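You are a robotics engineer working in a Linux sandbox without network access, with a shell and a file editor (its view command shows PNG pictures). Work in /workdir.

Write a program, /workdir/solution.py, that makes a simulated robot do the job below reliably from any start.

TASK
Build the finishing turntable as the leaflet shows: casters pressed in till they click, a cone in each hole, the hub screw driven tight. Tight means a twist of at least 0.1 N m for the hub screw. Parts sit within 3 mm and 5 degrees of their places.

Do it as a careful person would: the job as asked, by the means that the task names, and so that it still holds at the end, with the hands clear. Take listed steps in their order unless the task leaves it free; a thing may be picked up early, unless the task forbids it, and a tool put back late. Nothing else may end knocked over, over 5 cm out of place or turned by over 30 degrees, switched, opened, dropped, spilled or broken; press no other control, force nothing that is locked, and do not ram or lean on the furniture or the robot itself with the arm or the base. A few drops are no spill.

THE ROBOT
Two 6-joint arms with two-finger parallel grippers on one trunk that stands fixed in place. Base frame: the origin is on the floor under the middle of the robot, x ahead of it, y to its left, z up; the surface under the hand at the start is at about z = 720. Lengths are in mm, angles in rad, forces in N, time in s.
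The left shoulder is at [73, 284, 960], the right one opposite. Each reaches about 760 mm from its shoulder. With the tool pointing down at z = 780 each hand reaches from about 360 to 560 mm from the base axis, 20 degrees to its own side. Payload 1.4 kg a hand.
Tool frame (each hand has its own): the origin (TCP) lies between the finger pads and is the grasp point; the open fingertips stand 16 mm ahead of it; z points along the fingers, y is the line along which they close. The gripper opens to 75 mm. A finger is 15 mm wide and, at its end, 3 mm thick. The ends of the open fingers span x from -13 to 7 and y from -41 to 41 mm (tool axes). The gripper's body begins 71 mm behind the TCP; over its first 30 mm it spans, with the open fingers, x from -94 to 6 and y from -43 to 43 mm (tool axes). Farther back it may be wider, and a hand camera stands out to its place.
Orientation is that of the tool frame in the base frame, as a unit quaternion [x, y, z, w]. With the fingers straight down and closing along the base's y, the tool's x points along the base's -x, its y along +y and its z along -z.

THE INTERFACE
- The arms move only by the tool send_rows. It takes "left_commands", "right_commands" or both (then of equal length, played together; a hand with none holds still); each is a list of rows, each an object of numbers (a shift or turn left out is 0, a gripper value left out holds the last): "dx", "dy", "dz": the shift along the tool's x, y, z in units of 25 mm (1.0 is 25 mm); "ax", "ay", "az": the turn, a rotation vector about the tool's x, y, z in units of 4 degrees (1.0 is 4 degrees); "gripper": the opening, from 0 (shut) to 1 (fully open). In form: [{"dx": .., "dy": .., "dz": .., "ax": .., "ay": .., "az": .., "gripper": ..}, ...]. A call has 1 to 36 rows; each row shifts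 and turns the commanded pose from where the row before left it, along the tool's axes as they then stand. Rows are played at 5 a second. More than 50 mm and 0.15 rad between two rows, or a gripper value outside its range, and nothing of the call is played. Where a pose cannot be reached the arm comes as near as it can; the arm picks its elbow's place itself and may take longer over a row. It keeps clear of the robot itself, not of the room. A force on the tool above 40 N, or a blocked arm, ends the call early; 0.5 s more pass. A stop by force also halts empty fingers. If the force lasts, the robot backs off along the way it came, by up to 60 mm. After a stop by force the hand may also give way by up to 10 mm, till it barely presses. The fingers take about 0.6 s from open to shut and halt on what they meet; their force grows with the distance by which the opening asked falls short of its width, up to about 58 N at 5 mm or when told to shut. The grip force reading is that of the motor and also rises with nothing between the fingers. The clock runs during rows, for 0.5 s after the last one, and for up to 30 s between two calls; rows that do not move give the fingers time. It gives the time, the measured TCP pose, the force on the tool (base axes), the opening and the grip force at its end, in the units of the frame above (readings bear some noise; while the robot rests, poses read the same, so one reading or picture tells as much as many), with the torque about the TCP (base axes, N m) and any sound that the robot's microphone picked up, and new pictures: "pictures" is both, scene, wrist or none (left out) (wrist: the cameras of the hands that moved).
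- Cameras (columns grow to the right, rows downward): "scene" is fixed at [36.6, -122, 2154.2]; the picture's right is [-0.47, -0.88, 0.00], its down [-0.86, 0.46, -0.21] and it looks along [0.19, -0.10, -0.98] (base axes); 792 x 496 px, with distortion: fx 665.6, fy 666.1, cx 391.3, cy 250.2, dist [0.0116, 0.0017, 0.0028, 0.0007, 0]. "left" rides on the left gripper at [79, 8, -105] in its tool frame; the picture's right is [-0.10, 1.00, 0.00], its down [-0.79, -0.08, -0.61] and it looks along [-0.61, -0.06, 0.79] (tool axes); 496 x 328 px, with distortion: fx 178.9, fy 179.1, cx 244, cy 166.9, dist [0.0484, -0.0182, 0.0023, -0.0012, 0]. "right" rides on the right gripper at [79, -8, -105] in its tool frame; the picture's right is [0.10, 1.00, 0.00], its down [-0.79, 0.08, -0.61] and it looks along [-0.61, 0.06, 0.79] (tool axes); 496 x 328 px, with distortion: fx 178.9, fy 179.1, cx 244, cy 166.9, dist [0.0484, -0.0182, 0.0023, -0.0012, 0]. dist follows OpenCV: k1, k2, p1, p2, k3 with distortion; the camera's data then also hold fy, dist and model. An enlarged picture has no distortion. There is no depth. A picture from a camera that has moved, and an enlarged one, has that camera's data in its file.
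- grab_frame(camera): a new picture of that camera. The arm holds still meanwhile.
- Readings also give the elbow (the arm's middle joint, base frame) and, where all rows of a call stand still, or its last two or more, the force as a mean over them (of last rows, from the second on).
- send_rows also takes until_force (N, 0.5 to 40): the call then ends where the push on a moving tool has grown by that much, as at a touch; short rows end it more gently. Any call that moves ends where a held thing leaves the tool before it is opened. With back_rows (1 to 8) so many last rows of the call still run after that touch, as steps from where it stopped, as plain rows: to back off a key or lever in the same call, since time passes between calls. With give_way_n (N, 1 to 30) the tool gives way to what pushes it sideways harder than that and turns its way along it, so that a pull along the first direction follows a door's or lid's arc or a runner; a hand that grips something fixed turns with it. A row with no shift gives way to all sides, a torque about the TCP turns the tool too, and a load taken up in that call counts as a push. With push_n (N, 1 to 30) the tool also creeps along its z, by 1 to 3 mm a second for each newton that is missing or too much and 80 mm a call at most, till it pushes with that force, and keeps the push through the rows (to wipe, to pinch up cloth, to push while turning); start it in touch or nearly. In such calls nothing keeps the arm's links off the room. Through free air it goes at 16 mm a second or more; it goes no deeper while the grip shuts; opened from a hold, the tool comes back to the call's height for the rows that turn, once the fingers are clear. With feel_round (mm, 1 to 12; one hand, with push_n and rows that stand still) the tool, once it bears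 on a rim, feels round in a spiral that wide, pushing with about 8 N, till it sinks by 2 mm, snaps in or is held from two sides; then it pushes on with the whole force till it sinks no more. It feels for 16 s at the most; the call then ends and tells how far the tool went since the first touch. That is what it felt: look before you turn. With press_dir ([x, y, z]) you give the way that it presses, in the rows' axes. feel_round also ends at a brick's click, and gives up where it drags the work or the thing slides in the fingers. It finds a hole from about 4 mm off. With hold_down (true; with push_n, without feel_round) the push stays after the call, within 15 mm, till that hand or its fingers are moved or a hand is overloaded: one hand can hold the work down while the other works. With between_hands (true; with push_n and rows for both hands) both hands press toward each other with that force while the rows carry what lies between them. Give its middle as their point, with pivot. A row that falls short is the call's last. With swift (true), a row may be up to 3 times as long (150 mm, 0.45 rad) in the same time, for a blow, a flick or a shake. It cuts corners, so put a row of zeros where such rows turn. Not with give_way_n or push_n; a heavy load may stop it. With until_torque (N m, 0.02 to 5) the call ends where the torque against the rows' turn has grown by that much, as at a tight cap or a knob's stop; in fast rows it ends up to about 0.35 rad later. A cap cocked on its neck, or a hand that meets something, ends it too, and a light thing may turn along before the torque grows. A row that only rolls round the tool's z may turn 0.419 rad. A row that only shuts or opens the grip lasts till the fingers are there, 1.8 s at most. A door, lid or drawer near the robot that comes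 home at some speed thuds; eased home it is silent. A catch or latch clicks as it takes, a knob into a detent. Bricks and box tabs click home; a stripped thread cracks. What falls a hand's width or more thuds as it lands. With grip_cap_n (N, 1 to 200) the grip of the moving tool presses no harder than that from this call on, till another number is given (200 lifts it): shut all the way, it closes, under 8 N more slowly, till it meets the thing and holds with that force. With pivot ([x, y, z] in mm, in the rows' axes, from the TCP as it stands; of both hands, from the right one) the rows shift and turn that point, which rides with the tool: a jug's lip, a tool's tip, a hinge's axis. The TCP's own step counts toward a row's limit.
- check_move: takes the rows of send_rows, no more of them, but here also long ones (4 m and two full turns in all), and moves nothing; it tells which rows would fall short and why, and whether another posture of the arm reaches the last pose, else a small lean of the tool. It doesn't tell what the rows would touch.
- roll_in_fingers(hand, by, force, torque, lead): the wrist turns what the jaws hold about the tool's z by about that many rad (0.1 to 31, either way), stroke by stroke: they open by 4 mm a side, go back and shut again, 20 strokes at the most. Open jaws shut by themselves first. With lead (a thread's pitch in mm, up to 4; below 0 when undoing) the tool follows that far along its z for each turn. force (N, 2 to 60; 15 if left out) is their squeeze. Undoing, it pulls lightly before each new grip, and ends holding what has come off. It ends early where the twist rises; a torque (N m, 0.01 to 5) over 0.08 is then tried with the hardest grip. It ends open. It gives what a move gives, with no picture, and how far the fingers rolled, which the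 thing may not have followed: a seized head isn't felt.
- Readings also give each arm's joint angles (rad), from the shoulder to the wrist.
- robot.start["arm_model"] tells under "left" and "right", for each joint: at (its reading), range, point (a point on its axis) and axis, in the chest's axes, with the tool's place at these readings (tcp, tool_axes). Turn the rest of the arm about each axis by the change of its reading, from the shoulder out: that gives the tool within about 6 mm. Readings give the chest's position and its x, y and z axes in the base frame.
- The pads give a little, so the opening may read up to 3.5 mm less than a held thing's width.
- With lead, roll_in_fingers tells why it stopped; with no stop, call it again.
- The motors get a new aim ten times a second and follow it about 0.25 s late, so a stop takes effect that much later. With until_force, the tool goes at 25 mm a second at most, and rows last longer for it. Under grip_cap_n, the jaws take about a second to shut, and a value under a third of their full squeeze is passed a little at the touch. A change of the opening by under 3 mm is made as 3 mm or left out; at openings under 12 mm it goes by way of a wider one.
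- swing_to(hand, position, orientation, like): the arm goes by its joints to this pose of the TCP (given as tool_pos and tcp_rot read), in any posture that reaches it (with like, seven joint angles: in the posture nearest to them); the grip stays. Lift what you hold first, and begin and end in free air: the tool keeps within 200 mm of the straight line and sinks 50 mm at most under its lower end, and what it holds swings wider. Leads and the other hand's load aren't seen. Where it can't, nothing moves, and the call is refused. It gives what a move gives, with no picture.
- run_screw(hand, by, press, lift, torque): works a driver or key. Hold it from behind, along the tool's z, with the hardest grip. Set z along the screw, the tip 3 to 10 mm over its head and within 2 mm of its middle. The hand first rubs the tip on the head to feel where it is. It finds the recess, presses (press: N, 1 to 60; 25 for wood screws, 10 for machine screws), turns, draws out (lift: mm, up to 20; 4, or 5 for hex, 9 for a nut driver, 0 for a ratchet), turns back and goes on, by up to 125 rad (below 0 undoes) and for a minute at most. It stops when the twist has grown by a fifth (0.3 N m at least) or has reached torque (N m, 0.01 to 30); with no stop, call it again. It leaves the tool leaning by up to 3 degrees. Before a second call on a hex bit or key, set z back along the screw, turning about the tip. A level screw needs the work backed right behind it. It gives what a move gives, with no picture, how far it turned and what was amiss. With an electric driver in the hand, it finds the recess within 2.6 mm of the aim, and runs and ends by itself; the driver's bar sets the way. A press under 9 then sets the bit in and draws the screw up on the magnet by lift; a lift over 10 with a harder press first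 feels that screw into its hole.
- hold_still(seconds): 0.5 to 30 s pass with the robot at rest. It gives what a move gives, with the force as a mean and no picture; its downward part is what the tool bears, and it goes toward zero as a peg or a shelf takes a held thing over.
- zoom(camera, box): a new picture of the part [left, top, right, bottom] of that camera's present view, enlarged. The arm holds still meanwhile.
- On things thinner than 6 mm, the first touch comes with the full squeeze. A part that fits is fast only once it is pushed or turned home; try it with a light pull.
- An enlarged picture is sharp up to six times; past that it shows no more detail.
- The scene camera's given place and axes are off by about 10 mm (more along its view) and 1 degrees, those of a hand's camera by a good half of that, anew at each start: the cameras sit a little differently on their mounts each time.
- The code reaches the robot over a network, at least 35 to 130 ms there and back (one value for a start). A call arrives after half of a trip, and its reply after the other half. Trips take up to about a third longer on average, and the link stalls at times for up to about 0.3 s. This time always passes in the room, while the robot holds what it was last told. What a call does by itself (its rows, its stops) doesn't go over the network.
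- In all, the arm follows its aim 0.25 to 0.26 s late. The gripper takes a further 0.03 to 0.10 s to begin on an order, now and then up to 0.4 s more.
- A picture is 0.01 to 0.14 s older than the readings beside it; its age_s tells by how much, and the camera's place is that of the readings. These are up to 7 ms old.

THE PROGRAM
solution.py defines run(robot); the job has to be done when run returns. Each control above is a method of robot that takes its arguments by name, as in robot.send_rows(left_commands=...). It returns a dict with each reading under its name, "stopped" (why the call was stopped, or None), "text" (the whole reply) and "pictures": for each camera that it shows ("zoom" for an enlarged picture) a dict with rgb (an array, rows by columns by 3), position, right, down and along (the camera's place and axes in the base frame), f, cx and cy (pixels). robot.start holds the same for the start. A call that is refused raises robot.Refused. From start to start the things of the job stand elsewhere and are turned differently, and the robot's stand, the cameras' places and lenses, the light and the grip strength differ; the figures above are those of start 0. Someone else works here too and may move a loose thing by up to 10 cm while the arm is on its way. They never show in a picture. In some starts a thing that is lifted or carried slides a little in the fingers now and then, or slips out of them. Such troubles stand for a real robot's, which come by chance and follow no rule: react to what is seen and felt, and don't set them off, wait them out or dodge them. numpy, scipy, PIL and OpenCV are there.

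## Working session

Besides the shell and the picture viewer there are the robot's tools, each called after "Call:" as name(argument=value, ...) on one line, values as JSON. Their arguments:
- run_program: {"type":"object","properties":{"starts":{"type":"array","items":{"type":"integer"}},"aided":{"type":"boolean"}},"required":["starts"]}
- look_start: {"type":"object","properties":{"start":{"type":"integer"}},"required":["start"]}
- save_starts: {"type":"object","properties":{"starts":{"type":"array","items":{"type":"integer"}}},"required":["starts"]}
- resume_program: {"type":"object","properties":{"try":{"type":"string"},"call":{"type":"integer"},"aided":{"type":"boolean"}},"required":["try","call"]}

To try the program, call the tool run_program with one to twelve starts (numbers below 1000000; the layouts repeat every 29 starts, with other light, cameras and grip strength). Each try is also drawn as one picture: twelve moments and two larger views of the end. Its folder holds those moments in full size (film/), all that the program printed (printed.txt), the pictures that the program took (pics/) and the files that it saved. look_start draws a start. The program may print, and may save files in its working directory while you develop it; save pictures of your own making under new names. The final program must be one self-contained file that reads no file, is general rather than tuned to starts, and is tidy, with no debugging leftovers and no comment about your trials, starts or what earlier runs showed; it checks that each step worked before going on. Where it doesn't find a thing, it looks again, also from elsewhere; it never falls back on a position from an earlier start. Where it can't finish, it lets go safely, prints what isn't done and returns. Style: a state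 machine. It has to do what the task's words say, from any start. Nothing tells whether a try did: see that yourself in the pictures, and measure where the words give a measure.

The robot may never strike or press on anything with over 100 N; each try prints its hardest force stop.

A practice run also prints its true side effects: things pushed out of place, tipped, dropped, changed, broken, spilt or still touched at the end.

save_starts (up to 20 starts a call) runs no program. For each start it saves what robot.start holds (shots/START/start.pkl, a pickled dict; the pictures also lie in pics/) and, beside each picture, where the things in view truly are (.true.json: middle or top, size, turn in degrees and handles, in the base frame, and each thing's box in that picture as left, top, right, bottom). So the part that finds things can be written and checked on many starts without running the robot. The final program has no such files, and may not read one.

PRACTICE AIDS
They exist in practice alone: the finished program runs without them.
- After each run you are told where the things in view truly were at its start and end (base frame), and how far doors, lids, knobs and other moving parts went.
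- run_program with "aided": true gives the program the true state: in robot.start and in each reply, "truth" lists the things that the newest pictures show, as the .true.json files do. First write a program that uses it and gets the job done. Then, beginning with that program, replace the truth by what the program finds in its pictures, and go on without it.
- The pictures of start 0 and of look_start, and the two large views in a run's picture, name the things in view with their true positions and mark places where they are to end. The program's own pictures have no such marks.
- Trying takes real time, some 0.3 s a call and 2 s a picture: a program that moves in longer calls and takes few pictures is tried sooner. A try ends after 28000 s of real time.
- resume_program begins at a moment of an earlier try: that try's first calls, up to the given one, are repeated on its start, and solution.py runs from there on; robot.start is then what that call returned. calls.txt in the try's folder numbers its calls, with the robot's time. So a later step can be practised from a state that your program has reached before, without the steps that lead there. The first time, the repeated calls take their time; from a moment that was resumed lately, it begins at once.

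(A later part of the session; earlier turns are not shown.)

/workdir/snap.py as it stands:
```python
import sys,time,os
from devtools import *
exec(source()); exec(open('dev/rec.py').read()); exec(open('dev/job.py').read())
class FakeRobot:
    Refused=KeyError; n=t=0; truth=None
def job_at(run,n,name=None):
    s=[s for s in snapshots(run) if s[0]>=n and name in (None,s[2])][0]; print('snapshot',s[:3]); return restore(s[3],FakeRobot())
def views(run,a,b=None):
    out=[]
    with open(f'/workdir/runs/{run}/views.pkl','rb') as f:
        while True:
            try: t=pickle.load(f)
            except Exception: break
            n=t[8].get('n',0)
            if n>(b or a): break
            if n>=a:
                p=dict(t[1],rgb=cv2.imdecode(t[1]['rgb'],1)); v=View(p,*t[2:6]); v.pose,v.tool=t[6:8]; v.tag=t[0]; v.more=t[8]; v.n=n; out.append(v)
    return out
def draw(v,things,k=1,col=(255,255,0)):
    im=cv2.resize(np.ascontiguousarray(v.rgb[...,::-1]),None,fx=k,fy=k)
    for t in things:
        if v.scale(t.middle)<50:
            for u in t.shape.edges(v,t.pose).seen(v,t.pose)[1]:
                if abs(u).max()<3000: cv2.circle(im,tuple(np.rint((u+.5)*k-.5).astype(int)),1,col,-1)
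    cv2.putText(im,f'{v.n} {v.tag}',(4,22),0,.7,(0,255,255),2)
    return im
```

```bash
cd /workdir; cat src/n_job.py
```

```text
# ---------------------------------------------------------------- the job, as a state machine

class State(Enum):
    SURVEY = auto()
    CHOOSE = auto()
    SEARCH = auto()
    EXAMINE = auto()
    PLAN = auto()
    TAKE = auto()
    CARRY = auto()
    SET_DOWN = auto()
    INSERT = auto()
    STRAIGHTEN = auto()
    CLICK = auto()
    CHECK = auto()
    REVIEW = auto()
    FETCH_DRIVER = auto()
    SEAT_BIT = auto()
    DRIVE = auto()
    RETURN_DRIVER = auto()
    FINISH = auto()
    RECOVER = auto()
    GIVE_UP = auto()
    DONE = auto()


def leaflet(scene):
    """All seats, in the leaflet's order."""
    return ([Seat(scene, CASTER, BASE, (*hole, 11), 10, 10) for hole in BASE.holes]
            + [Seat(scene, SLEEVE, BASE, (0, 0, 21), 46), Seat(scene, PLATTER, BASE, (0, 0, 35), 32)]
            + [Seat(scene, CONE, PLATTER, (*hole, 4), 8, 8) for hole in PLATTER.holes]
            + [Seat(scene, WASHER, PLATTER, (0, 0, 28.4), 3.6), Seat(scene, SCREW, PLATTER, (0, 0, 28), 9.4, 9.4)])


class Job:
    """Each state is a method of the same name that does one step, checks it, and gives the next state.
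    Trouble in any of them leads to RECOVER."""

    PECKS = np.array([[(0, 0), (0, 0), (0, 0), (1, 0), (-1, 0), (0, 1), (0, -1)],
                      [(0, 0), (0, 0), (2, 0), (-2, 0), (1, 1), (-1, -1), (0, 0)],
                      [(0, 0), (1, -1), (-1, 1), (0, 2), (0, -2), (3, 0), (-3, 0)]])
    ABOVE_ALL = TABLE + 96
    BORE, THREAD, TIGHT = 5.5, 6.6, 0.35
    MOST_TROUBLES, MOST_STATES, MOST_SETBACKS, MOST_SECONDS = 45, 500, 6, 3600

    def __init__(self, robot):
        self.robot, self.cell = robot, Cell(robot)
        self.scene = self.cell.scene
        self.steps, self.filled = leaflet(self.scene), []
        self.cones, (self.washer, self.screw) = self.steps[-8:-2], self.steps[-2:]
        self.arm = self.part = self.move = self.unchecked = self.driver_home = self.driver_grasp = None
        self.places, self.setbacks, self.last_seen = [], [], np.array([450.0, -100.0, TABLE])
        self.states = self.troubles = self.sweeps = self.searches = self.attempts = self.detours = self.drives = self.reviews_due = 0
        self.tight = self.quitting = False
        self.driven = 0.0

    def run(self, state=State.SURVEY):
        while state is not State.DONE:
            self.states += 1
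            state = self.step(State.GIVE_UP if self.is_spent() and not self.quitting else state)
        missing = [f"{count} {shape.name}(s) not fitted" for shape, count in Counter(seat.shape for seat in self.free).items()]
        missing += ["the hub screw isn't tight"] * (not self.tight)
        missing += ["the driver isn't back in its block"] * self.driver_is_out
        print("Not done: " + "; ".join(missing) if missing else "The turntable is built.")

    def step(self, state):
        try:
            return getattr(self, state.name.lower())()
        except Exception as trouble:
            print(f"{state.name}: {trouble}")
            self.troubles += 1
            if self.troubles > self.MOST_TROUBLES + 12:
                return State.DONE
            if state in (State.EXAMINE, State.PLAN, State.TAKE):
                self.setbacks.append(self.part.middle)
            if state in (State.TAKE, State.INSERT, State.SET_DOWN, State.FETCH_DRIVER, State.DRIVE):
                self.arm.shunned.append(self.arm.q)
            return State.RECOVER

    def is_spent(self):
        seconds = max(arm.reply["time_s"] for arm in self.cell.arms.values())
        return self.troubles > self.MOST_TROUBLES or self.states > self.MOST_STATES or seconds > self.MOST_SECONDS

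    @property
    def free(self):
        return [seat for seat in self.steps if seat not in self.filled]

    @property
    def seats(self):
        """The free seats of the leaflet's present step."""
        return [seat for seat in self.free if seat.shape is self.free[0].shape]

    @property
    def wanted(self):
        return Counter(seat.shape for seat in self.free if seat.shape is not PLATTER)

    @property
    def driver_is_out(self):
        return self.driver_home is not None and DRIVER not in self.scene.fixtures

    def use(self, arm):
        self.arm = arm
        self.cell.make_way(arm)
        return arm

    def setbacks_at(self, part):
        return sum(length(part.middle - place) < 20 for place in self.setbacks)

    def fill(self, seat):
        """Count a seat as filled, and make a fresh start for the next one."""
        self.filled += [seat] * (seat not in self.filled)
        self.scene.fitted += [seat] * (seat not in self.scene.fitted and seat.shape is not PLATTER)
        self.searches = self.detours = 0
        for arm in self.cell.arms.values():
            arm.shunned = []

    def unfill(self, seat, offset=None):
        """Count the part at a seat, or off it by a pose in the seat's axes, as a loose one again."""
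        print(f"the {seat.shape.name} doesn't sit in its place")
        self.filled = [other for other in self.filled if other is not seat]
        self.scene.fitted.remove(seat)
        self.part = Thing(seat.shape, seat.pose if offset is None else seat.pose @ offset, 2.0)
        self.scene.loose.append(self.part)

    def miss(self, part):
        """Note that a part is gone from where it was, so that the search for it begins there."""
        self.last_seen = part.middle * [1, 1, 0] + [0, 0, TABLE]
        self.places.insert(0, self.last_seen)

    def notice(self, views, near, radius):
        """Find the loose parts round a point. A cone that stands in one of the mounted platter's holes isn't loose."""
        self.cell.notice(views, self.wanted, near, radius)
        if self.cell.level_of(PLATTER) == TABLE:
            return
        for part in [part for part in self.scene.loose if part.shape is CONE and tilt_of(part.pose) < 6]:
            foot = place(inverse(self.scene.fixtures[PLATTER].pose) @ part.pose)
            if abs(length(foot[:2]) - length(PLATTER.holes[0])) < 4 and abs(foot[2] - self.cones[0].foot[2]) < 3.5:
                self.scene.loose.remove(part)
                for seat in self.cones:
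                    if length(seat.middle - part.middle) < 8:
                        self.fill(seat)

    # ------------------------------------------------------------ finding parts

    def survey(self):
        cell = self.cell
        if self.sweeps == 3:
            return State.GIVE_UP
        self.sweeps += 1
        for arm in cell.arms.values():
            arm.swing(arm.parked)
        cell.calibrate(cell.sweep(15 * (self.sweeps - 1)))
        cell.place_fixtures()
        if any(shape not in self.scene.fixtures for shape in (BASE, PLATTER, DRIVER)):
            return State.SURVEY
        cell.study_base()
        cell.place_fixtures()
        cell.notice(cell.survey, self.wanted, np.array([200.0, -130.0, TABLE]), 720, 0.15)
        cell.survey = None
        return State.CHOOSE

    def choose(self):
        things = [*self.scene.loose, *self.scene.fixtures.values()] if self.free else []
        parts = [part for part in things if part.shape is self.free[0].shape and self.setbacks_at(part) < self.MOST_SETBACKS]
        if self.reviews_due and not any(part.shape is CONE for part in parts):
            return State.REVIEW
        if not self.free:
            return State.FINISH if self.tight else State.FETCH_DRIVER
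        if not parts:
            return State.GIVE_UP if self.free[0].shape is PLATTER else State.SEARCH

        def difficulty(part):
            nearest = min((length(other.middle - part.middle) for other in self.scene.loose if other is not part), default=99)
            return 3 * self.setbacks_at(part) + (tilt_of(part.pose) > 20) + (nearest < 50) - part.agreement

        self.part = min(parts, key=difficulty)
        return State.EXAMINE

    def search(self):
        """Look closely at the next place where a missing part may lie: first where one was lost, then all over."""
        if not self.places:
            if self.searches == 2:
                return State.GIVE_UP
            self.searches, self.setbacks = self.searches + 1, []
            spots = grid([280, 450, 620], np.arange(-700, 420, 170) + 60 * self.searches, [TABLE])
            self.places = [spot for spot in spots if self.scene.crowded_round(spot, 70) < 1]
        self.places.sort(key=lambda spot: length(spot - self.last_seen))
        target = self.places.pop(0)
        try:
            views = [self.cell.sight(target, 290, 170, slant=10 + 12 * (self.searches // 2))]
        except NoWay:
            return State.SEARCH
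        views += [self.cell.arms[views[0].hand].look(spot, 80) for spot in target + grid([-60, 60], [-60, 60], [0])]
        self.notice(views, target, 150)
        return State.CHOOSE

    def examine(self):
        """Look closely at the chosen part and its neighbours. In front of the leaflet or the wall, a part may
        not stand out; the hand that takes it then has to bear out the earlier sighting."""
        cell, part, filled = self.cell, self.part, len(self.filled)
        if part.shape is PLATTER:
            if not cell.track(PLATTER, cell.sight(part.middle, 280, 130, slant=15), 10):
                cell.refind(PLATTER)
            return State.PLAN
        found = self.find_again(part)
        if len(self.filled) > filled:
            return State.CHOOSE
        if found:
            self.part = found
            return State.PLAN
        if part.agreement > 0.6 and self.setbacks_at(part) < 2 and self.scene.crowded_round(part.middle, 30):
            self.scene.loose.append(part)
            return State.PLAN
        self.setbacks += [part.middle] * 2
        if part.agreement < 0.5:
            return State.CHOOSE
        self.miss(part)
        return State.SEARCH

    def find_again(self, part):
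        """A part as close views show it, or None. One view will do if it stands upright where it was expected."""
        views = []
        for slant in (28, 12):
            views.append(self.cell.sight(part.middle, 170, 55, slant=slant, unlike=views, apart=30, skip=[part, *self.scene.loose]))
            if len(views) == 2 or tilt_of(part.pose) < 5 and not self.setbacks_at(part):
                self.notice(views, part.middle, 60)
                found = min((other for other in self.scene.loose if other.shape is part.shape),
                            key=lambda other: length(other.middle - part.middle), default=None)
                gap = length(found.middle - part.middle) if found else np.inf
                if gap < 5 and tilt_of(found.pose) < 3 and found.agreement > 0.6:
                    break
        return found if gap < 30 else None

    def plan(self):
        cell, part = self.cell, self.part
        for desperate in (False, True):
            takings = {arm: arm.takings(part, desperate) for arm in cell.arms.values()}
            self.move = plan_move(cell, part, takings, self.seats, 5 * self.detours)
            if self.move and self.move.cost < DEAD_END:
                return State.TAKE
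        raise Trouble(f"no hand can move the {part.shape.name} at {part.middle.round()}")

    # ------------------------------------------------------------ moving parts

    def take(self):
        arm, part, move = self.use(self.move.arm), self.part, self.move
        if part.shape is not PLATTER:
            part.pose = move.taking @ move.grasp
        offset = place(move.taking @ shift(*arm.FINGERTIPS)) - part.middle
        arm.hover(move.taking, 30, 40, arm.widest(move.taking, part, move.opening))
        self.cell.follow_part(arm, part)
        arm.move(placed(move.taking, part.middle + offset + [0, 0, 3]) @ shift(*-arm.FINGERTIPS), 10)
        self.cell.follow_part(arm, part)
        arm.steer(part.middle + offset, arm.FINGERTIPS, (0.9, 0.8, 1.2))
        if length(place(arm.pose @ shift(*arm.FINGERTIPS)) - part.middle - offset) > 4.5:
            raise Trouble(f"the fingers don't get round the {part.shape.name}")
        arm.grip(part)
        self.attempts = 0
        if part.shape is SCREW and length(arm.foot - place(self.screw.pose)) < 8:
            return State.STRAIGHTEN
        arm.lift(30)
        return State.CARRY

    def carry(self):
        """Bring the held part over a free seat, or over a free spot of the table, as suits the way it is held."""
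        cell, arm = self.cell, self.use(self.arm)
        support = arm.inspect()
        part, ways = Thing(arm.held.shape, arm.pose @ arm.held.pose), {arm: arm.holding()}
        tries = 0 if support < 0.3 else 1 if support < 0.53 and part.shape is CONE else len(self.PECKS)
        if self.attempts < tries and not self.quitting:
            self.move = plan_move(cell, part, ways, self.seats, 5 * self.detours + 4)
        else:
            self.move = cheapest(detours(cell, part, ways, self.seats))
        self.move = self.move or plan_shedding(cell, arm)
        seat = self.move.seat
        if seat is None:
            arm.hover(self.move.setting, 30, 50)
            return State.SET_DOWN
        planned, plate = seat.middle, self.scene.fixtures[seat.plate]
        arm.hover(self.move.setting, seat.entry + 22, max(seat.entry + 22, self.ABOVE_ALL - seat.pose[2, 3]))
        if part.shape is PLATTER:
            view = cell.sight(plate.middle, 320, 130, slant=58, skip=[plate])
            there = cell.fit_plate(BASE, view, 8).support > 0.4
        else:
            view = arm.look(plate.middle, 130)
            there = cell.track(seat.plate, view, 10, 12)
        if not there:
            self.use(arm).park()
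            cell.refind(seat.plate)
            return State.CARRY
        if part.shape is CONE and len(self.seats) > 1 and cone_votes(view, seat.pose) > 0.6:
            self.fill(seat)
            return State.CARRY
        return State.INSERT if length(seat.middle - planned) < 14 else State.CARRY

    def set_down(self):
        arm = self.arm
        goal = self.move.setting @ arm.held.pose
        arm.approach(goal)
        arm.sink_to(goal[2, 3] - 3)
        self.part = arm.let_go()
        self.detours += 1
        if self.part.shape is PLATTER:
            self.cell.place_plate(PLATTER, self.part.pose)
        else:
            self.part.agreement = 2.0
            self.scene.loose.append(self.part)
        arm.rise(30, 25)
        return State.GIVE_UP if self.quitting else State.CHOOSE

    def insert(self):
        """Aim by sight, feel for the hole, and lower the part into it. Each touch beside the hole tells the rim's
        true height, and so sharpens the aim; at the hub, the part is set beside the hole first on purpose."""
        arm, seat = self.arm, self.move.seat
        pecks = self.PECKS[self.attempts] * (2.2 if seat.shape in (PLATTER, WASHER) else 1.3)
        pecks = np.r_[[(0, 7)], pecks] if seat in (self.washer, self.screw) else pecks
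        across = unit(arm.pose[:3, 1] * [1, 1, 0])
        offsets = pecks @ [np.cross(across, [0, 0, 1]), across]
        self.attempts += 1
        arm.sounds, touch = [], None
< truncated lines 321-337 >
...learn_from_touch(seat)
            arm.sink_to((touch or rim) + arm.HOVER, rows=2)
        raise Trouble(f"the {seat.shape.name} didn't go into its seat")

    def lower(self, seat, touch):
        """Lower the held part, and tell whether it has gone in far enough to be let go. A touch is the rim's felt height."""
        if self.arm.lower_into(seat.pose, 4) < (seat.entry - 12 if seat.shape is SLEEVE else 4):
            return True
        return touch is not None and seat.shape in (CASTER, CONE) and self.arm.foot[2] < touch - 3

    def start_screw(self, rim):
        """Feel for the post's hole with the screw, whose tip stays in the washer's bore below that rim;
        tells whether it stands deep enough to be let go."""
        arm, point = self.arm, place(self.arm.held.pose)
        arm.relax()
        way, spot = arm.sinking(point)[0], np.r_[arm.foot[:2], rim - self.BORE]
        against = unit(way * [-1, -1, 0])
        for along, across in ((1, 0), (1, 1), (1, -1), (2, 0), (0, 1), (0, -1), (1, 0)):
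            if arm.foot[2] < rim - self.BORE - 1.8:
                break
            arm.steer(spot + along * against + across * np.cross(against, [0, 0, 1]) - 4 * way, point, (0.7, 0.35, 0.35), 3)
            arm.sink_to(spot[2], 0.022, 6)
            arm.relax()
        return arm.foot[2] < rim - 4

    def straighten(self):
        """Set the screw upright where it leans in the washer, and start it anew; drawn out, it would lift the washer."""
        arm = self.arm
        arm.sink_to(arm.foot[2], 0.022)
        arm.relax()
        rim = arm.foot[2] + self.BORE
        arm.move(arm.upright_at(placed(self.screw.pose, arm.foot + [0, 0, 2])), 6)
        if self.start_screw(rim):
            return self.release(self.screw)
        arm.lift(30)
        return State.CARRY

    def follow_seat(self, seat):
        """Follow a seat's plate with the holding hand's camera, unless the held platter hides it."""
        return seat.shape is PLATTER or self.cell.track(seat.plate, self.arm.look(self.scene.fixtures[seat.plate].middle, 130))

    def learn_from_touch(self, seat):
        """See how the held part, which stands on the seat's rim, lies to the seat; gives the height of its foot."""
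        self.arm.inspect()
        if seat.shape is PLATTER:
            self.cell.relate_platter(self.arm, seat.foot[2] + seat.entry)
        elif self.follow_seat(seat):
            self.arm.touch_at(seat.mouth[2, 3])
        return self.arm.foot[2]

    def release(self, seat):
        arm, self.unchecked = self.arm, seat
        part = arm.let_go()
        if seat.shape is PLATTER:
            self.cell.place_plate(PLATTER, placed(part.pose, [*place(part.pose)[:2], self.cell.MOUNTED]))
            self.scene.fitted = [other for other in self.scene.fitted if other.shape is SLEEVE]
        else:
            self.scene.fitted.append(seat)
        arm.rise(30, 25)
        return State.CLICK if seat.shape is CASTER else State.CHECK

    def click(self):
        """Press a caster home with the shut fingertips, harder and harder till it clicks."""
        seat = self.unchecked
        for _ in range(3):
            if self.has_clicked():
                break
            push = cheapest(plan_push(arm, place(seat.pose @ shift(z=CASTER.height + 2))) for arm in self.cell.arms.values())
            arm = self.use(push.arm)
            arm.hover(push.pose, 12, 16, 0)
            if not self.cell.track(BASE, arm.look(self.scene.fixtures[BASE].middle, 130), 8):
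                self.cell.refind(BASE)
                return State.CLICK
            top, way = place(seat.pose @ shift(z=CASTER.height + 2)), arm.sinking(arm.FINGERTIPS)[0]
            arm.move(placed(push.pose, top - arm.HOVER * way) @ shift(*-arm.FINGERTIPS), 12)
            arm.steer(top - arm.HOVER * way, arm.FINGERTIPS, (4.0, 0.8, 0.6))
            arm.sink(arm.FINGERTIPS, place(arm.pose @ shift(*arm.FINGERTIPS))[2] - top[2], 0.012)
            for force in (12, 6, 6, 6):
                if not self.has_clicked() and place(arm.pose @ shift(*arm.FINGERTIPS))[2] > top[2] - 9:
                    arm.press([0, 0, -force], arm.FINGERTIPS, force / 12)
            arm.relax()
            arm.rise(25, 25)
        return self.conclude(self.has_clicked())

    def has_clicked(self):
        return any("snap" in arm.sounds for arm in self.cell.arms.values())

    def check(self):
        """See that the part just set in sits in its place."""
        cell, seat, platter = self.cell, self.unchecked, self.scene.fixtures[PLATTER]
        if seat.shape is PLATTER:
            if not cell.track(PLATTER, cell.sight(seat.middle, 260, 130, slant=20, skip=[platter]), 6):
                cell.refind(PLATTER)
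            return self.conclude(True)
        if seat.shape is CONE:
            view, self.reviews_due = self.arm.look(platter.middle, 130), 3
            if cell.track(PLATTER, view, 8) and cone_votes(view, seat.pose) > 0.3:
                return self.conclude(True)
            self.conclude(True)
            return State.REVIEW
        (offset,) = cell.look_into([seat])
        return self.conclude(seat.holds(offset), offset)

    def conclude(self, filled, offset=None):
        """Count the seat just worked on as filled, or its part as a loose one again, which may have been seen off it."""
        seat, self.unchecked = self.unchecked, None
        for arm in self.cell.arms.values():
            arm.sounds = []
        if filled:
            self.fill(seat)
            return State.CHOOSE
        self.unfill(seat, offset)
        return State.EXAMINE if offset is None else State.PLAN

    def review(self):
        """See which of the platter's holes truly have their cones."""
        self.reviews_due -= 1
        for seat, offset in zip(self.cones, self.cell.look_into(self.cones)):
            if seat.holds(offset) and seat not in self.filled:
                self.fill(seat)
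            elif not seat.holds(offset) and seat in self.filled:
                self.unfill(seat, offset)
        self.reviews_due = 0
        return State.CHOOSE

    # ------------------------------------------------------------ the hub screw

    @property
    def screw_pose(self):
        return self.screw.pose @ shift(z=-self.driven)

    @property
    def screw_top(self):
        return self.screw_pose @ shift(z=SCREW.height)

    def fetch_driver(self):
        driver = self.scene.fixtures[DRIVER]
        self.move = cheapest(move for arm in self.cell.arms.values()
                             for move in plan_driving(arm, driver_takings(arm, driver), place(self.screw_top)))
        if self.move is None:
            print("no hand can bring the driver to the screw")
            return State.GIVE_UP
        arm = self.use(self.move.arm)
        arm.travel(arm.joints(self.move.taking @ shift(z=-DRIVER.APPROACH)), self.move.opening)
        fit = fit_pose(DRIVER, driver.pose, [arm.look(driver.middle + [0, 0, 20], 130)], spread_matrix((1, 1, 5), (3, 3, 2)), (6, 3, 1.5, 1))
        if fit.support < 0.3:
            self.cell.refind_driver()
            raise Trouble("the driver wasn't in front of the hand")
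        driver.pose = fit.pose
        T = driver.pose @ inverse(self.move.grasp)
        arm.move(T, 15)
        arm.steer(place(T), (0, 0, 0), 1.2)
        self.driver_home, self.driver_grasp = driver.pose, self.move.grasp
        arm.grip(driver)
        self.driver_grasp = arm.held.pose
        arm.move(raised(arm.pose, DRIVER.DRAW), 10)
        return State.SEAT_BIT

    def seat_bit(self):
        """Lower the bit into the screw's recess, watched from two sides by the other hand. Each miss tells how far
        the bit drifts on its way down."""
        cell, arm = self.cell, self.use(self.arm)
        self.drives += 1
        move = cheapest(plan_driving(arm, arm.holding(), place(self.screw_top)))
        if move is None or self.drives > 5:
            return State.GIVE_UP
        arm.hover(move.setting, 22, 26)
        posts = []
        for _ in range(2):
            posts.append(cell.sight(place(self.screw_top), 220, 130, slant=65, unlike=posts, apart=70, skip=[self.screw]))
        if cell.fit_plate(PLATTER, posts[-1], 8, 6).support < 0.3:
            self.use(arm).park()
            cell.refind(PLATTER)
            return State.SEAT_BIT
        top, posts, drift, landing = self.screw_top, [view.q for view in posts], np.zeros(2), None
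        for look in range(30):
            posts.reverse()
            miss = self.watch_bit(posts, 6 if look else 16) - place(top)
            if miss[2] < -1.4 and length(miss[:2]) < 2.0:
                return State.DRIVE
            if landing is None and miss[2] < 11:
                landing = (miss + arm.sinking(place(arm.held.pose))[0] * max(miss[2], 0))[:2] + drift
                if length(landing) < 1.4:
                    arm.sink_to(top[2, 3] - 4)
                    arm.relax()
                    arm.press([0, 0, -5], place(arm.held.pose), 0.8)
                    continue
            elif landing is not None:
                drift = (drift + 0.5 * (miss[:2] - landing).clip(-2, 2)).clip(-2, 2)
            if miss[2] < 2:
                arm.relax()
                arm.sink_to(top[2, 3] + arm.HOVER)
            arm.aim(shift(*-drift) @ top, 0.7)
            landing = None
        raise Trouble("the bit didn't go into the recess")

    def watch_bit(self, posts, span):
        """The place of the bit's tip, up to a span (mm) off its reckoned one, as seen from some joint angles of the other arm."""
        arm, watcher, views = self.arm, self.cell.other(self.arm), []
        for q in posts:
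            if abs(q - watcher.q).max() > 0.05:
                watcher.travel(q)
            views.append(watcher.look(place(self.screw_top) + [0, 0, 45], 75))
            if pin(views[-1], HEAD, self.screw_pose, [(WASHER, self.washer.pose)]) < 0.3:
                raise Trouble("the screw's head isn't to be seen")
        arm.read(watcher.reply)
        tip, support = find_bit(views, arm.pose @ arm.held.pose, span)
        if support < 0.35:
            raise Trouble("the driver's bit isn't to be seen")
        arm.held.pose = inverse(arm.pose) @ tip
        return place(tip)

    def drive(self):
        """Press the driver, which starts it, and follow the screw down till it resists or the clutch clicks."""
        arm, point = self.arm, place(self.arm.held.pose)
        start, arm.sounds = arm.foot[2], []
        down = arm.joints(raised(arm.pose, -0.3)) - arm.joints(arm.pose)
        arm.relax()
        arm.press([0, 0, -15], point, 1.0)
        idle = arm.twist
        for spell in range(42):
            arm.send([arm.order + down * (spell < 20)] * 4)
            resists = "click" in arm.sounds or abs(arm.twist - idle) > self.TIGHT
            if resists:
                break
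            if spell in (23, 31):
                arm.press([0, 0, -2.5], point, 0.5)
        arm.relax()
        self.driven = float(np.clip(self.driven + start - arm.foot[2], 0, self.THREAD))
        self.tight = resists and self.driven > self.THREAD / 2
        arm.move(raised(arm.pose, 22), 8)
        return State.RETURN_DRIVER if self.tight else State.SEAT_BIT

    def return_driver(self):
        """Feel for the block's hole with the bit, first by sight and then in ever wider rings, and lower the driver into it."""
        arm, touches = self.use(self.arm), []
        arm.held.pose = self.driver_grasp
        mouth = placed(self.driver_home, [*place(self.driver_home)[:2], TABLE + BLOCK.thickness])
        arm.hover(mouth @ inverse(arm.held.pose), 12, 25)
        for offset in np.r_[np.zeros((4, 3)), ring(5, 0, 6), ring(10, 0, 11), ring(15, 0, 16)]:
            arm.aim(shift(*offset) @ mouth, 1.0)
            arm.sink_to(mouth[2, 3] - 14)
            if arm.foot[2] < (np.median(touches) - 4 if touches else mouth[2, 3] - 8):
                break
            touches.append(arm.foot[2])
            if len(touches) < 4:
                self.cell.relate_bit(arm, mouth)
            mouth[2, 3] = max(mouth[2, 3], touches[-1])
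            arm.sink_to(mouth[2, 3] + arm.HOVER)
        else:
            raise Trouble("the bit didn't go into the block")
        self.use(arm).move(arm.upright_at(placed(mouth, [*arm.foot[:2], DRIVER.REST - 2])), 10)
        arm.let_go(arm.FULL_OPENING)
        self.scene.set_fixture(DRIVER, self.driver_home)
        self.reviews_due = 3
        arm.move(arm.pose @ shift(z=-DRIVER.APPROACH), 15)
        return State.GIVE_UP if self.quitting else State.CHOOSE

    # ------------------------------------------------------------ endings

    def finish(self):
        """Take the hands clear."""
        for arm in self.cell.arms.values():
            self.use(arm).park()
        return State.DONE

    def recover(self):
        """Find out what the hands still hold, lift them clear, and take up the job where it makes sense."""
        if self.cell.survey is not None:
            return State.GIVE_UP if self.quitting else State.SURVEY
        for arm in self.cell.arms.values():
            arm.rest(2)
            if arm.has_lost():
                lost, arm.held = Thing(arm.held.shape, arm.pose @ arm.held.pose), None
                print(f"the {lost.shape.name} has slipped out of the {arm.hand} hand")
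                self.miss(lost)
                if lost.shape is PLATTER:
                    self.scene.set_fixture(PLATTER, placed(np.eye(4), self.last_seen))
            lowest = min(arm.pose[2, 3], arm.foot[2] + 15 if arm.held else np.inf)
            if lowest < self.ABOVE_ALL:
                arm.relax()
                arm.rest(3, None if arm.held else max(arm.opening, self.move.opening if self.move else 0))
                arm.lift(self.ABOVE_ALL + 10 - lowest)
        if self.quitting or self.driver_is_out and not self.arm.held:
            return State.GIVE_UP
        if self.arm and self.arm.held:
            if self.arm.held.shape is DRIVER:
                return State.RETURN_DRIVER if self.tight else State.SEAT_BIT
            return State.CARRY
        if self.unchecked:
            return State.CLICK if self.unchecked.shape is CASTER else State.CHECK
        return State.CHOOSE

    def give_up(self):
        """Put down what is held: in its place or on a free spot, and failing that, gently where it is."""
        if not self.quitting:
            self.quitting, self.troubles = True, self.MOST_TROUBLES
        arm = self.arm
        if arm and arm.held:
            if self.troubles < self.MOST_TROUBLES + 6:
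                return State.RETURN_DRIVER if arm.held.shape is DRIVER else State.CARRY
            points = np.concatenate(arm.held.shape.hulls(arm.pose @ arm.held.pose))
            arm.follow(arm.joints(straight(arm.pose, raised(arm.pose, (self.scene.ground_at(points) - points[:, 2]).max()), 10)))
            arm.let_go(arm.FULL_OPENING)
            arm.rise(60)
        return State.FINISH


def run(robot):
    Job(robot).run()
```

```bash
cd /workdir; cat t76.py; python t76.py 'runs/035_start48' 
```

```text
exec(open('snap.py').read())
import glob
for d in sorted(glob.glob(sys.argv[1])):
    run=d[5:]
    job=restore(next(snapshots(run))[3],FakeRobot()); cal=job.cell.calibration
    V=[v for v in views(run,0,70) if v.tag=='SURVEY']
    for v in V: cal.locate(v)
    out=[]
    for s in (CASTER_TRAY,CONE_TRAY,HUB_TRAY):
        t=job.scene.fixtures.get(s)
        if t is None: out.append('none'); continue
        fit=fit_pose(s,t.pose,V,LEVEL,(2.0,1.2))
        out.append('%s %.2f %s h%.0f'%('H' if s in cal.latest else 'O',fit.support,f0(place(t.pose)[:2]),np.degrees(np.arctan2(t.pose[1,0],t.pose[0,0]))))
    print(run,' | '.join(out))
035_start48 H 0.27 (393 -431) h-90 | H 0.80 (533 -404) h180 | O 0.49 (343 46) h0
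```

```bash
cd /workdir; sed -n 318,340p src/n_job.py; cat snap.py; cat dev/job.py
```

```text
        offsets = pecks @ [np.cross(across, [0, 0, 1]), across]
        self.attempts += 1
        arm.sounds, touch = [], None
        arm.approach(shift(*offsets[0]) @ seat.mouth)
        arm.inspect()
        for offset in offsets:
            if not self.follow_seat(seat):
                return State.CARRY
            arm.aim(shift(*offset) @ seat.mouth)
            rim = touch or seat.mouth[2, 3]
            depth, pegged = arm.peck(rim), seat.buried and length(offset) < 6
            if depth > (2.0 if pegged else min(4.5, seat.entry - 1.3) if touch else 5.0):
                if self.start_screw(rim) if seat is self.screw else self.lower(seat, touch):
                    return self.release(seat)
                depth = rim - arm.foot[2]
                if depth > 3.5:
                    arm.approach(seat.mouth)
                    continue
            if depth < (1.0 if touch else 4.0):
                touch = self.learn_from_touch(seat)
            arm.sink_to((touch or rim) + arm.HOVER, rows=2)
        raise Trouble(f"the {seat.shape.name} didn't go into its seat")

import sys,time,os
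from devtools import *
exec(source()); exec(open('dev/rec.py').read()); exec(open('dev/job.py').read())
class FakeRobot:
    Refused=KeyError; n=t=0; truth=None
def job_at(run,n,name=None):
    s=[s for s in snapshots(run) if s[0]>=n and name in (None,s[2])][0]; print('snapshot',s[:3]); return restore(s[3],FakeRobot())
def views(run,a,b=None):
    out=[]
    with open(f'/workdir/runs/{run}/views.pkl','rb') as f:
        while True:
            try: t=pickle.load(f)
            except Exception: break
            n=t[8].get('n',0)
            if n>(b or a): break
            if n>=a:
                p=dict(t[1],rgb=cv2.imdecode(t[1]['rgb'],1)); v=View(p,*t[2:6]); v.pose,v.tool=t[6:8]; v.tag=t[0]; v.more=t[8]; v.n=n; out.append(v)
    return out
def draw(v,things,k=1,col=(255,255,0)):
    im=cv2.resize(np.ascontiguousarray(v.rgb[...,::-1]),None,fx=k,fy=k)
    for t in things:
        if v.scale(t.middle)<50:
            for u in t.shape.edges(v,t.pose).seen(v,t.pose)[1]:
                if abs(u).max()<3000: cv2.circle(im,tuple(np.rint((u+.5)*k-.5).astype(int)),1,col,-1)
    cv2.putText(im,f'{v.n} {v.tag}',(4,22),0,.7,(0,255,255),2)
    return im
# ---- dev wrapper for the whole job
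import zlib as _zl, io as _io, os as _os, resource as _res
NAMES={'painting cone':CONE,'ball caster':CASTER,'bronze sleeve':SLEEVE,'hub washer':WASHER,'hub screw':SCREW,'turntable platter':PLATTER,'turntable base':BASE}
SHAPES={s.name:s for s in (BASE,PLATTER,PLATTER_RIM,CASTER_TRAY,CONE_TRAY,HUB_TRAY,BLOCK,DRIVER,HEAD,*KIT)}
_G=globals()
class Stop(BaseException): pass
class _P(_pk.Pickler):
    def persistent_id(s,o):
        if o is s.job.robot: return ('robot',)
        if o is s.job.scene.ground: return ('ground',)
        if isinstance(o,(Plate,Solid,Driver)): return ('shape',o.name)
        if isinstance(o,type) and _G.get(o.__name__) is o: return ('class',o.__name__)
        if isinstance(o,np.ndarray) and o.dtype==np.uint8 and o.ndim==3: return ('zeros',o.shape)
class _U(_pk.Unpickler):
    def persistent_load(s,p):
        return {'robot':lambda:s.robot,'ground':lambda:np.zeros(FINE.shape,np.float32),'shape':lambda:SHAPES[p[1]],'class':lambda:_G[p[1]],'zeros':lambda:np.zeros(p[1],np.uint8)}[p[0]]()
def snapshot(job,state):
    b=_io.BytesIO(); p=_P(b); p.job=job; p.dump(job)
    with open('states.pkl','ab') as f: _pk.dump((job.robot.n,job.robot.t,state.name,_zl.compress(b.getvalue())),f)
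def snapshots(run):
    with open(f'/workdir/runs/{run}/states.pkl','rb') as f:
        while True:
            try: yield _pk.load(f)
            except Exception: return
def restore(blob,robot):
    u=_U(_io.BytesIO(_zl.decompress(blob))); u.robot=robot; job=u.load(); job.scene.lay_ground()
    class R: start=_pk.load(open('/workdir/runs/014_start0/log.pkl','rb'))[2]
    fresh=Job(R)
    for a,b in [(job,fresh),(job.cell,fresh.cell),(job.scene,fresh.scene),*zip(job.cell.arms.values(),fresh.cell.arms.values())]:
        for k,v in vars(b).items():
            if k not in vars(a) and k not in ('steps','filled','cones'): setattr(a,k,v)
    return job
def f1(x): return '('+' '.join('%.1f'%v for v in np.ravel(x))+')'
def f0(x): return '('+' '.join('%.0f'%v for v in np.ravel(x))+')'
def true_near(robot,shape,p):
    ts=[t for t in robot.truth or [] if NAMES.get(t['name']) is shape]
    if not ts: return ''
    t=min(ts,key=lambda t:length(np.array(t['centre'])-p)); return f"T{f0(t['centre'])}t{t['tilt']}"
def around(cls,name,after):
    f=getattr(cls,name) if not isinstance(cls,dict) else cls[name]
    def g(*a,**k):
        t0=_time.process_time(); r=f(*a,**k); after(r,_time.process_time()-t0,*a,**k); return r
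    if isinstance(cls,dict): cls[name]=g
    else: setattr(cls,name,g)
def say(*a): print('   ',*a)
def instrument(robot):
    S={'state':''}
    def kept(v,dt,a,*b,**k): keep(S['state'],v,n=robot.n,held=a.held and (a.held.shape.name,a.held.pose))
    around(Arm,'picture',kept)
    around(Hand,'peck',lambda r,dt,a,rim:say('peck depth %.1f'%r,'#%d'%robot.n))
    steer=Arm.steer
    def st2(a,target,point,tol,*b):
        n=robot.n; m0=target-place(a.pose@shift(*point)); steer(a,target,point,tol,*b); m=target-place(a.pose@shift(*point)); w=a.sinking(point)[0]
        if np.max(tol)>3: m,m0=[np.r_[(x+w*x[2])[:2],x[2]] for x in (m,m0)]
        say('steer',robot.n-n,f1(m0),'->',f1(m),'tilt %.1f'%tilt_of(a.pose@a.held.pose) if a.held else '','J3 %.2f'%a.q[2])
    Arm.steer=st2
    touch=Hand.touch_at
    def tch(a,h):
        b=a.foot; touch(a,h); m=a.foot-place(S['job'].move.seat.mouth); say('touch corr',f1(a.foot-b),'miss',f1(m[:2]))
    Hand.touch_at=tch
    around(Cell,'relate_platter',lambda r,dt,c,a,h:say('touch platter miss',f1(a.foot-place(S['job'].move.seat.mouth))))
    def filled(r,dt,seat,views):
        fit=fit_pose(seat,np.eye(4) if r is None else r,views,spread_matrix(4,3),(4.0,2.5,1.5,1.0,0.6) if r is None else (0.6,))
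        say('seat',seat.holds(r),'%.1f mm %.1f deg %.2f'%(length(carry(fit.pose,seat.shape.middle)-seat.shape.middle)[0],tilt_of(fit.pose),fit.support),f1([cone_votes(v,fit.pose) for v in views]) if seat.shape is CONE else '',f0(seat.middle),true_near(robot,seat.shape,seat.middle))
    around(Seat,'find',filled)
    around(Hand,'lower_into',lambda r,dt,a,g,s:say('lowered %.1f'%r,'#%d'%robot.n))

    def sunk(r,dt,a,h,beyond=0,rows=4):
        if beyond and a.held.shape is SCREW: say('screw foot',f1(a.foot),'#%d'%robot.n)
    around(Hand,'sink_to',sunk)
    around(Job,'start_screw',lambda r,dt,j,rim:say('started',r,'%.1f'%(rim-j.arm.foot[2]),'#%d'%robot.n))
    def insp(r,dt,a):
        p=a.held.pose; say('held %.2f'%r,f1(a.pinched(p)),'lean %.1f %.1f'%(np.degrees(np.arctan2(p[0,2],-p[2,2])),np.degrees(np.arcsin(p[1,2]))),'h %.1f'%((a.pinched(p)-place(p))@p[:3,2]),'w',a.opening)
    around(Hand,'inspect',insp)
    around(Cell,'fit_plate',lambda r,dt,c,plate,view,*b:say('plate',plate.name,'%.2f'%r.support,'sight %.2f'%r.in_sight,f1(step_between(c.scene.fixtures[plate].pose,r.pose)[2:]*[57.3,1,1,1]),'#%d'%robot.n))
    around(_G,'find_parts',lambda r,dt,sc,*b:say('found %.0fs'%dt,'; '.join(f'{p.shape.name}{f0(p.middle)}t{tilt_of(p.pose):.0f} a{p.agreement:.2f} {true_near(robot,p.shape,p.middle) if len(r)<5 else ""}' for p in r)))
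    around(_G,'relocate',lambda r,dt,sc,part,*b:say('reloc',None if r is None else f1(place(r)-place(part.pose))))
    def pm(m,dt,c,part,*b):
        say('plan %.0fs'%dt,m and f"{m.arm.hand} cost {m.cost:.1f} {'seat' if m.seat else 'TABLE'}{f0(place(m.setting@m.grasp))} t{tilt_of(m.setting@m.grasp):.0f} slant {180-tilt_of(m.taking):.0f}/{180-tilt_of(m.setting):.0f} open {m.opening}")
    around(_G,'plan_move',pm)
    around(Cell,'relate_bit',lambda r,dt,c,a,m:say('bit on block, miss',f1(a.foot-place(m)),'#%d'%robot.n))
    around(_G,'pin',lambda r,dt,*b:say('pin %.2f'%r))
    around(_G,'find_bit',lambda r,dt,v,g,s:say('bit %.2f'%r[1],'vs guess',f1(place(r[0])-place(g)),'miss',f1(place(r[0])-place(S['job'].screw_top)),'tilt %.1f'%tilt_of(r[0])))
    around(Hand,'grip',lambda r,dt,a,p:say('grip',a.opening))
    around(Calibration,'find_fingers',lambda r,dt,c,h,v:say('fingers',h,r))
    read=Arm.read
    def rd(a,reply):
        if reply.get('heard') and reply is not getattr(a,'reply',None): say('HEARD',reply['heard'],'#%d'%robot.n)
        read(a,reply)
    Arm.read=rd
    step=Job.step
    def st(job,state):
        S['state']=state.name; S['job']=job
        if job.cell.survey is None: snapshot(job,state)
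        print(f'#{robot.n} {robot.t:.0f}s cpu{_time.process_time():.0f} {state.name}',job.free[0].shape.name if job.free else '',len(job.free))
        age=(_time.time()-T0)/60
        alive=[d for d in _os.listdir('..') if d[:3]==_os.path.basename(_os.getcwd())[:3] and _os.path.exists(f'../{d}/out.txt') and not _os.path.exists(f'../{d}/done')]
        if STOP(job,state) or age>CAP or (age>SOFT and len(alive)<=FEW) or job.troubles>TROUBLES and not job.quitting:
            print('STOPPED age %.0f'%age); raise Stop()
        return step(job,state)
    Job.step=st
    for name in [s.name.lower() for s in State if s is not State.DONE]:
        def wrap(f):
            def g(job):
                try: return f(job)
                except Exception as e:
                    if not isinstance(e,Trouble): _tb.print_exc(file=_sys.stdout)
                    raise
            return g
        setattr(Job,name,wrap(getattr(Job,name)))
    return S
def verdict(robot):
    robot.grab_frame(camera='scene'); T=robot.truth or []
    get=lambda n:[t for t in T if t['name']==n]
    for n in NAMES:
        print('END',n,' '.join(f"{f0(t['centre'])}t{t['tilt']}" for t in get(n)))
    print('END',[(t['name'][-5:],t['centre'],t.get('tilt',t.get('now'))) for t in T if 'screwdriver' in t['name']])
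STOP,CAP,SOFT,FEW,TROUBLES=(lambda job,state:False),85,62,2,12
T0=_time.time()
def go(robot):
    S=instrument(robot)
    try:
        if robot.start['time_s']>0:
            run=open('/workdir/resume.txt').read().split()[0]; t=robot.start['time_s']
            n,t0,name,blob=min(snapshots(run),key=lambda s:abs(s[1]-t)+1e-9*s[0]); print('resumed',n,t0,t,name)
            job=restore(blob,robot); robot.n,robot.t=n,t
            job.run(State[name])
        else: Job(robot).run()
    except Stop: pass
    finally:
        print('END t %.0f calls %d cpu %.0f mem %d'%(robot.t,robot.n,_time.process_time(),_res.getrusage(0).ru_maxrss/1024))
        print('END wall %.0f min'%((_time.time()-T0)/60)); open('done','w')
        if robot.truth: verdict(robot)
```

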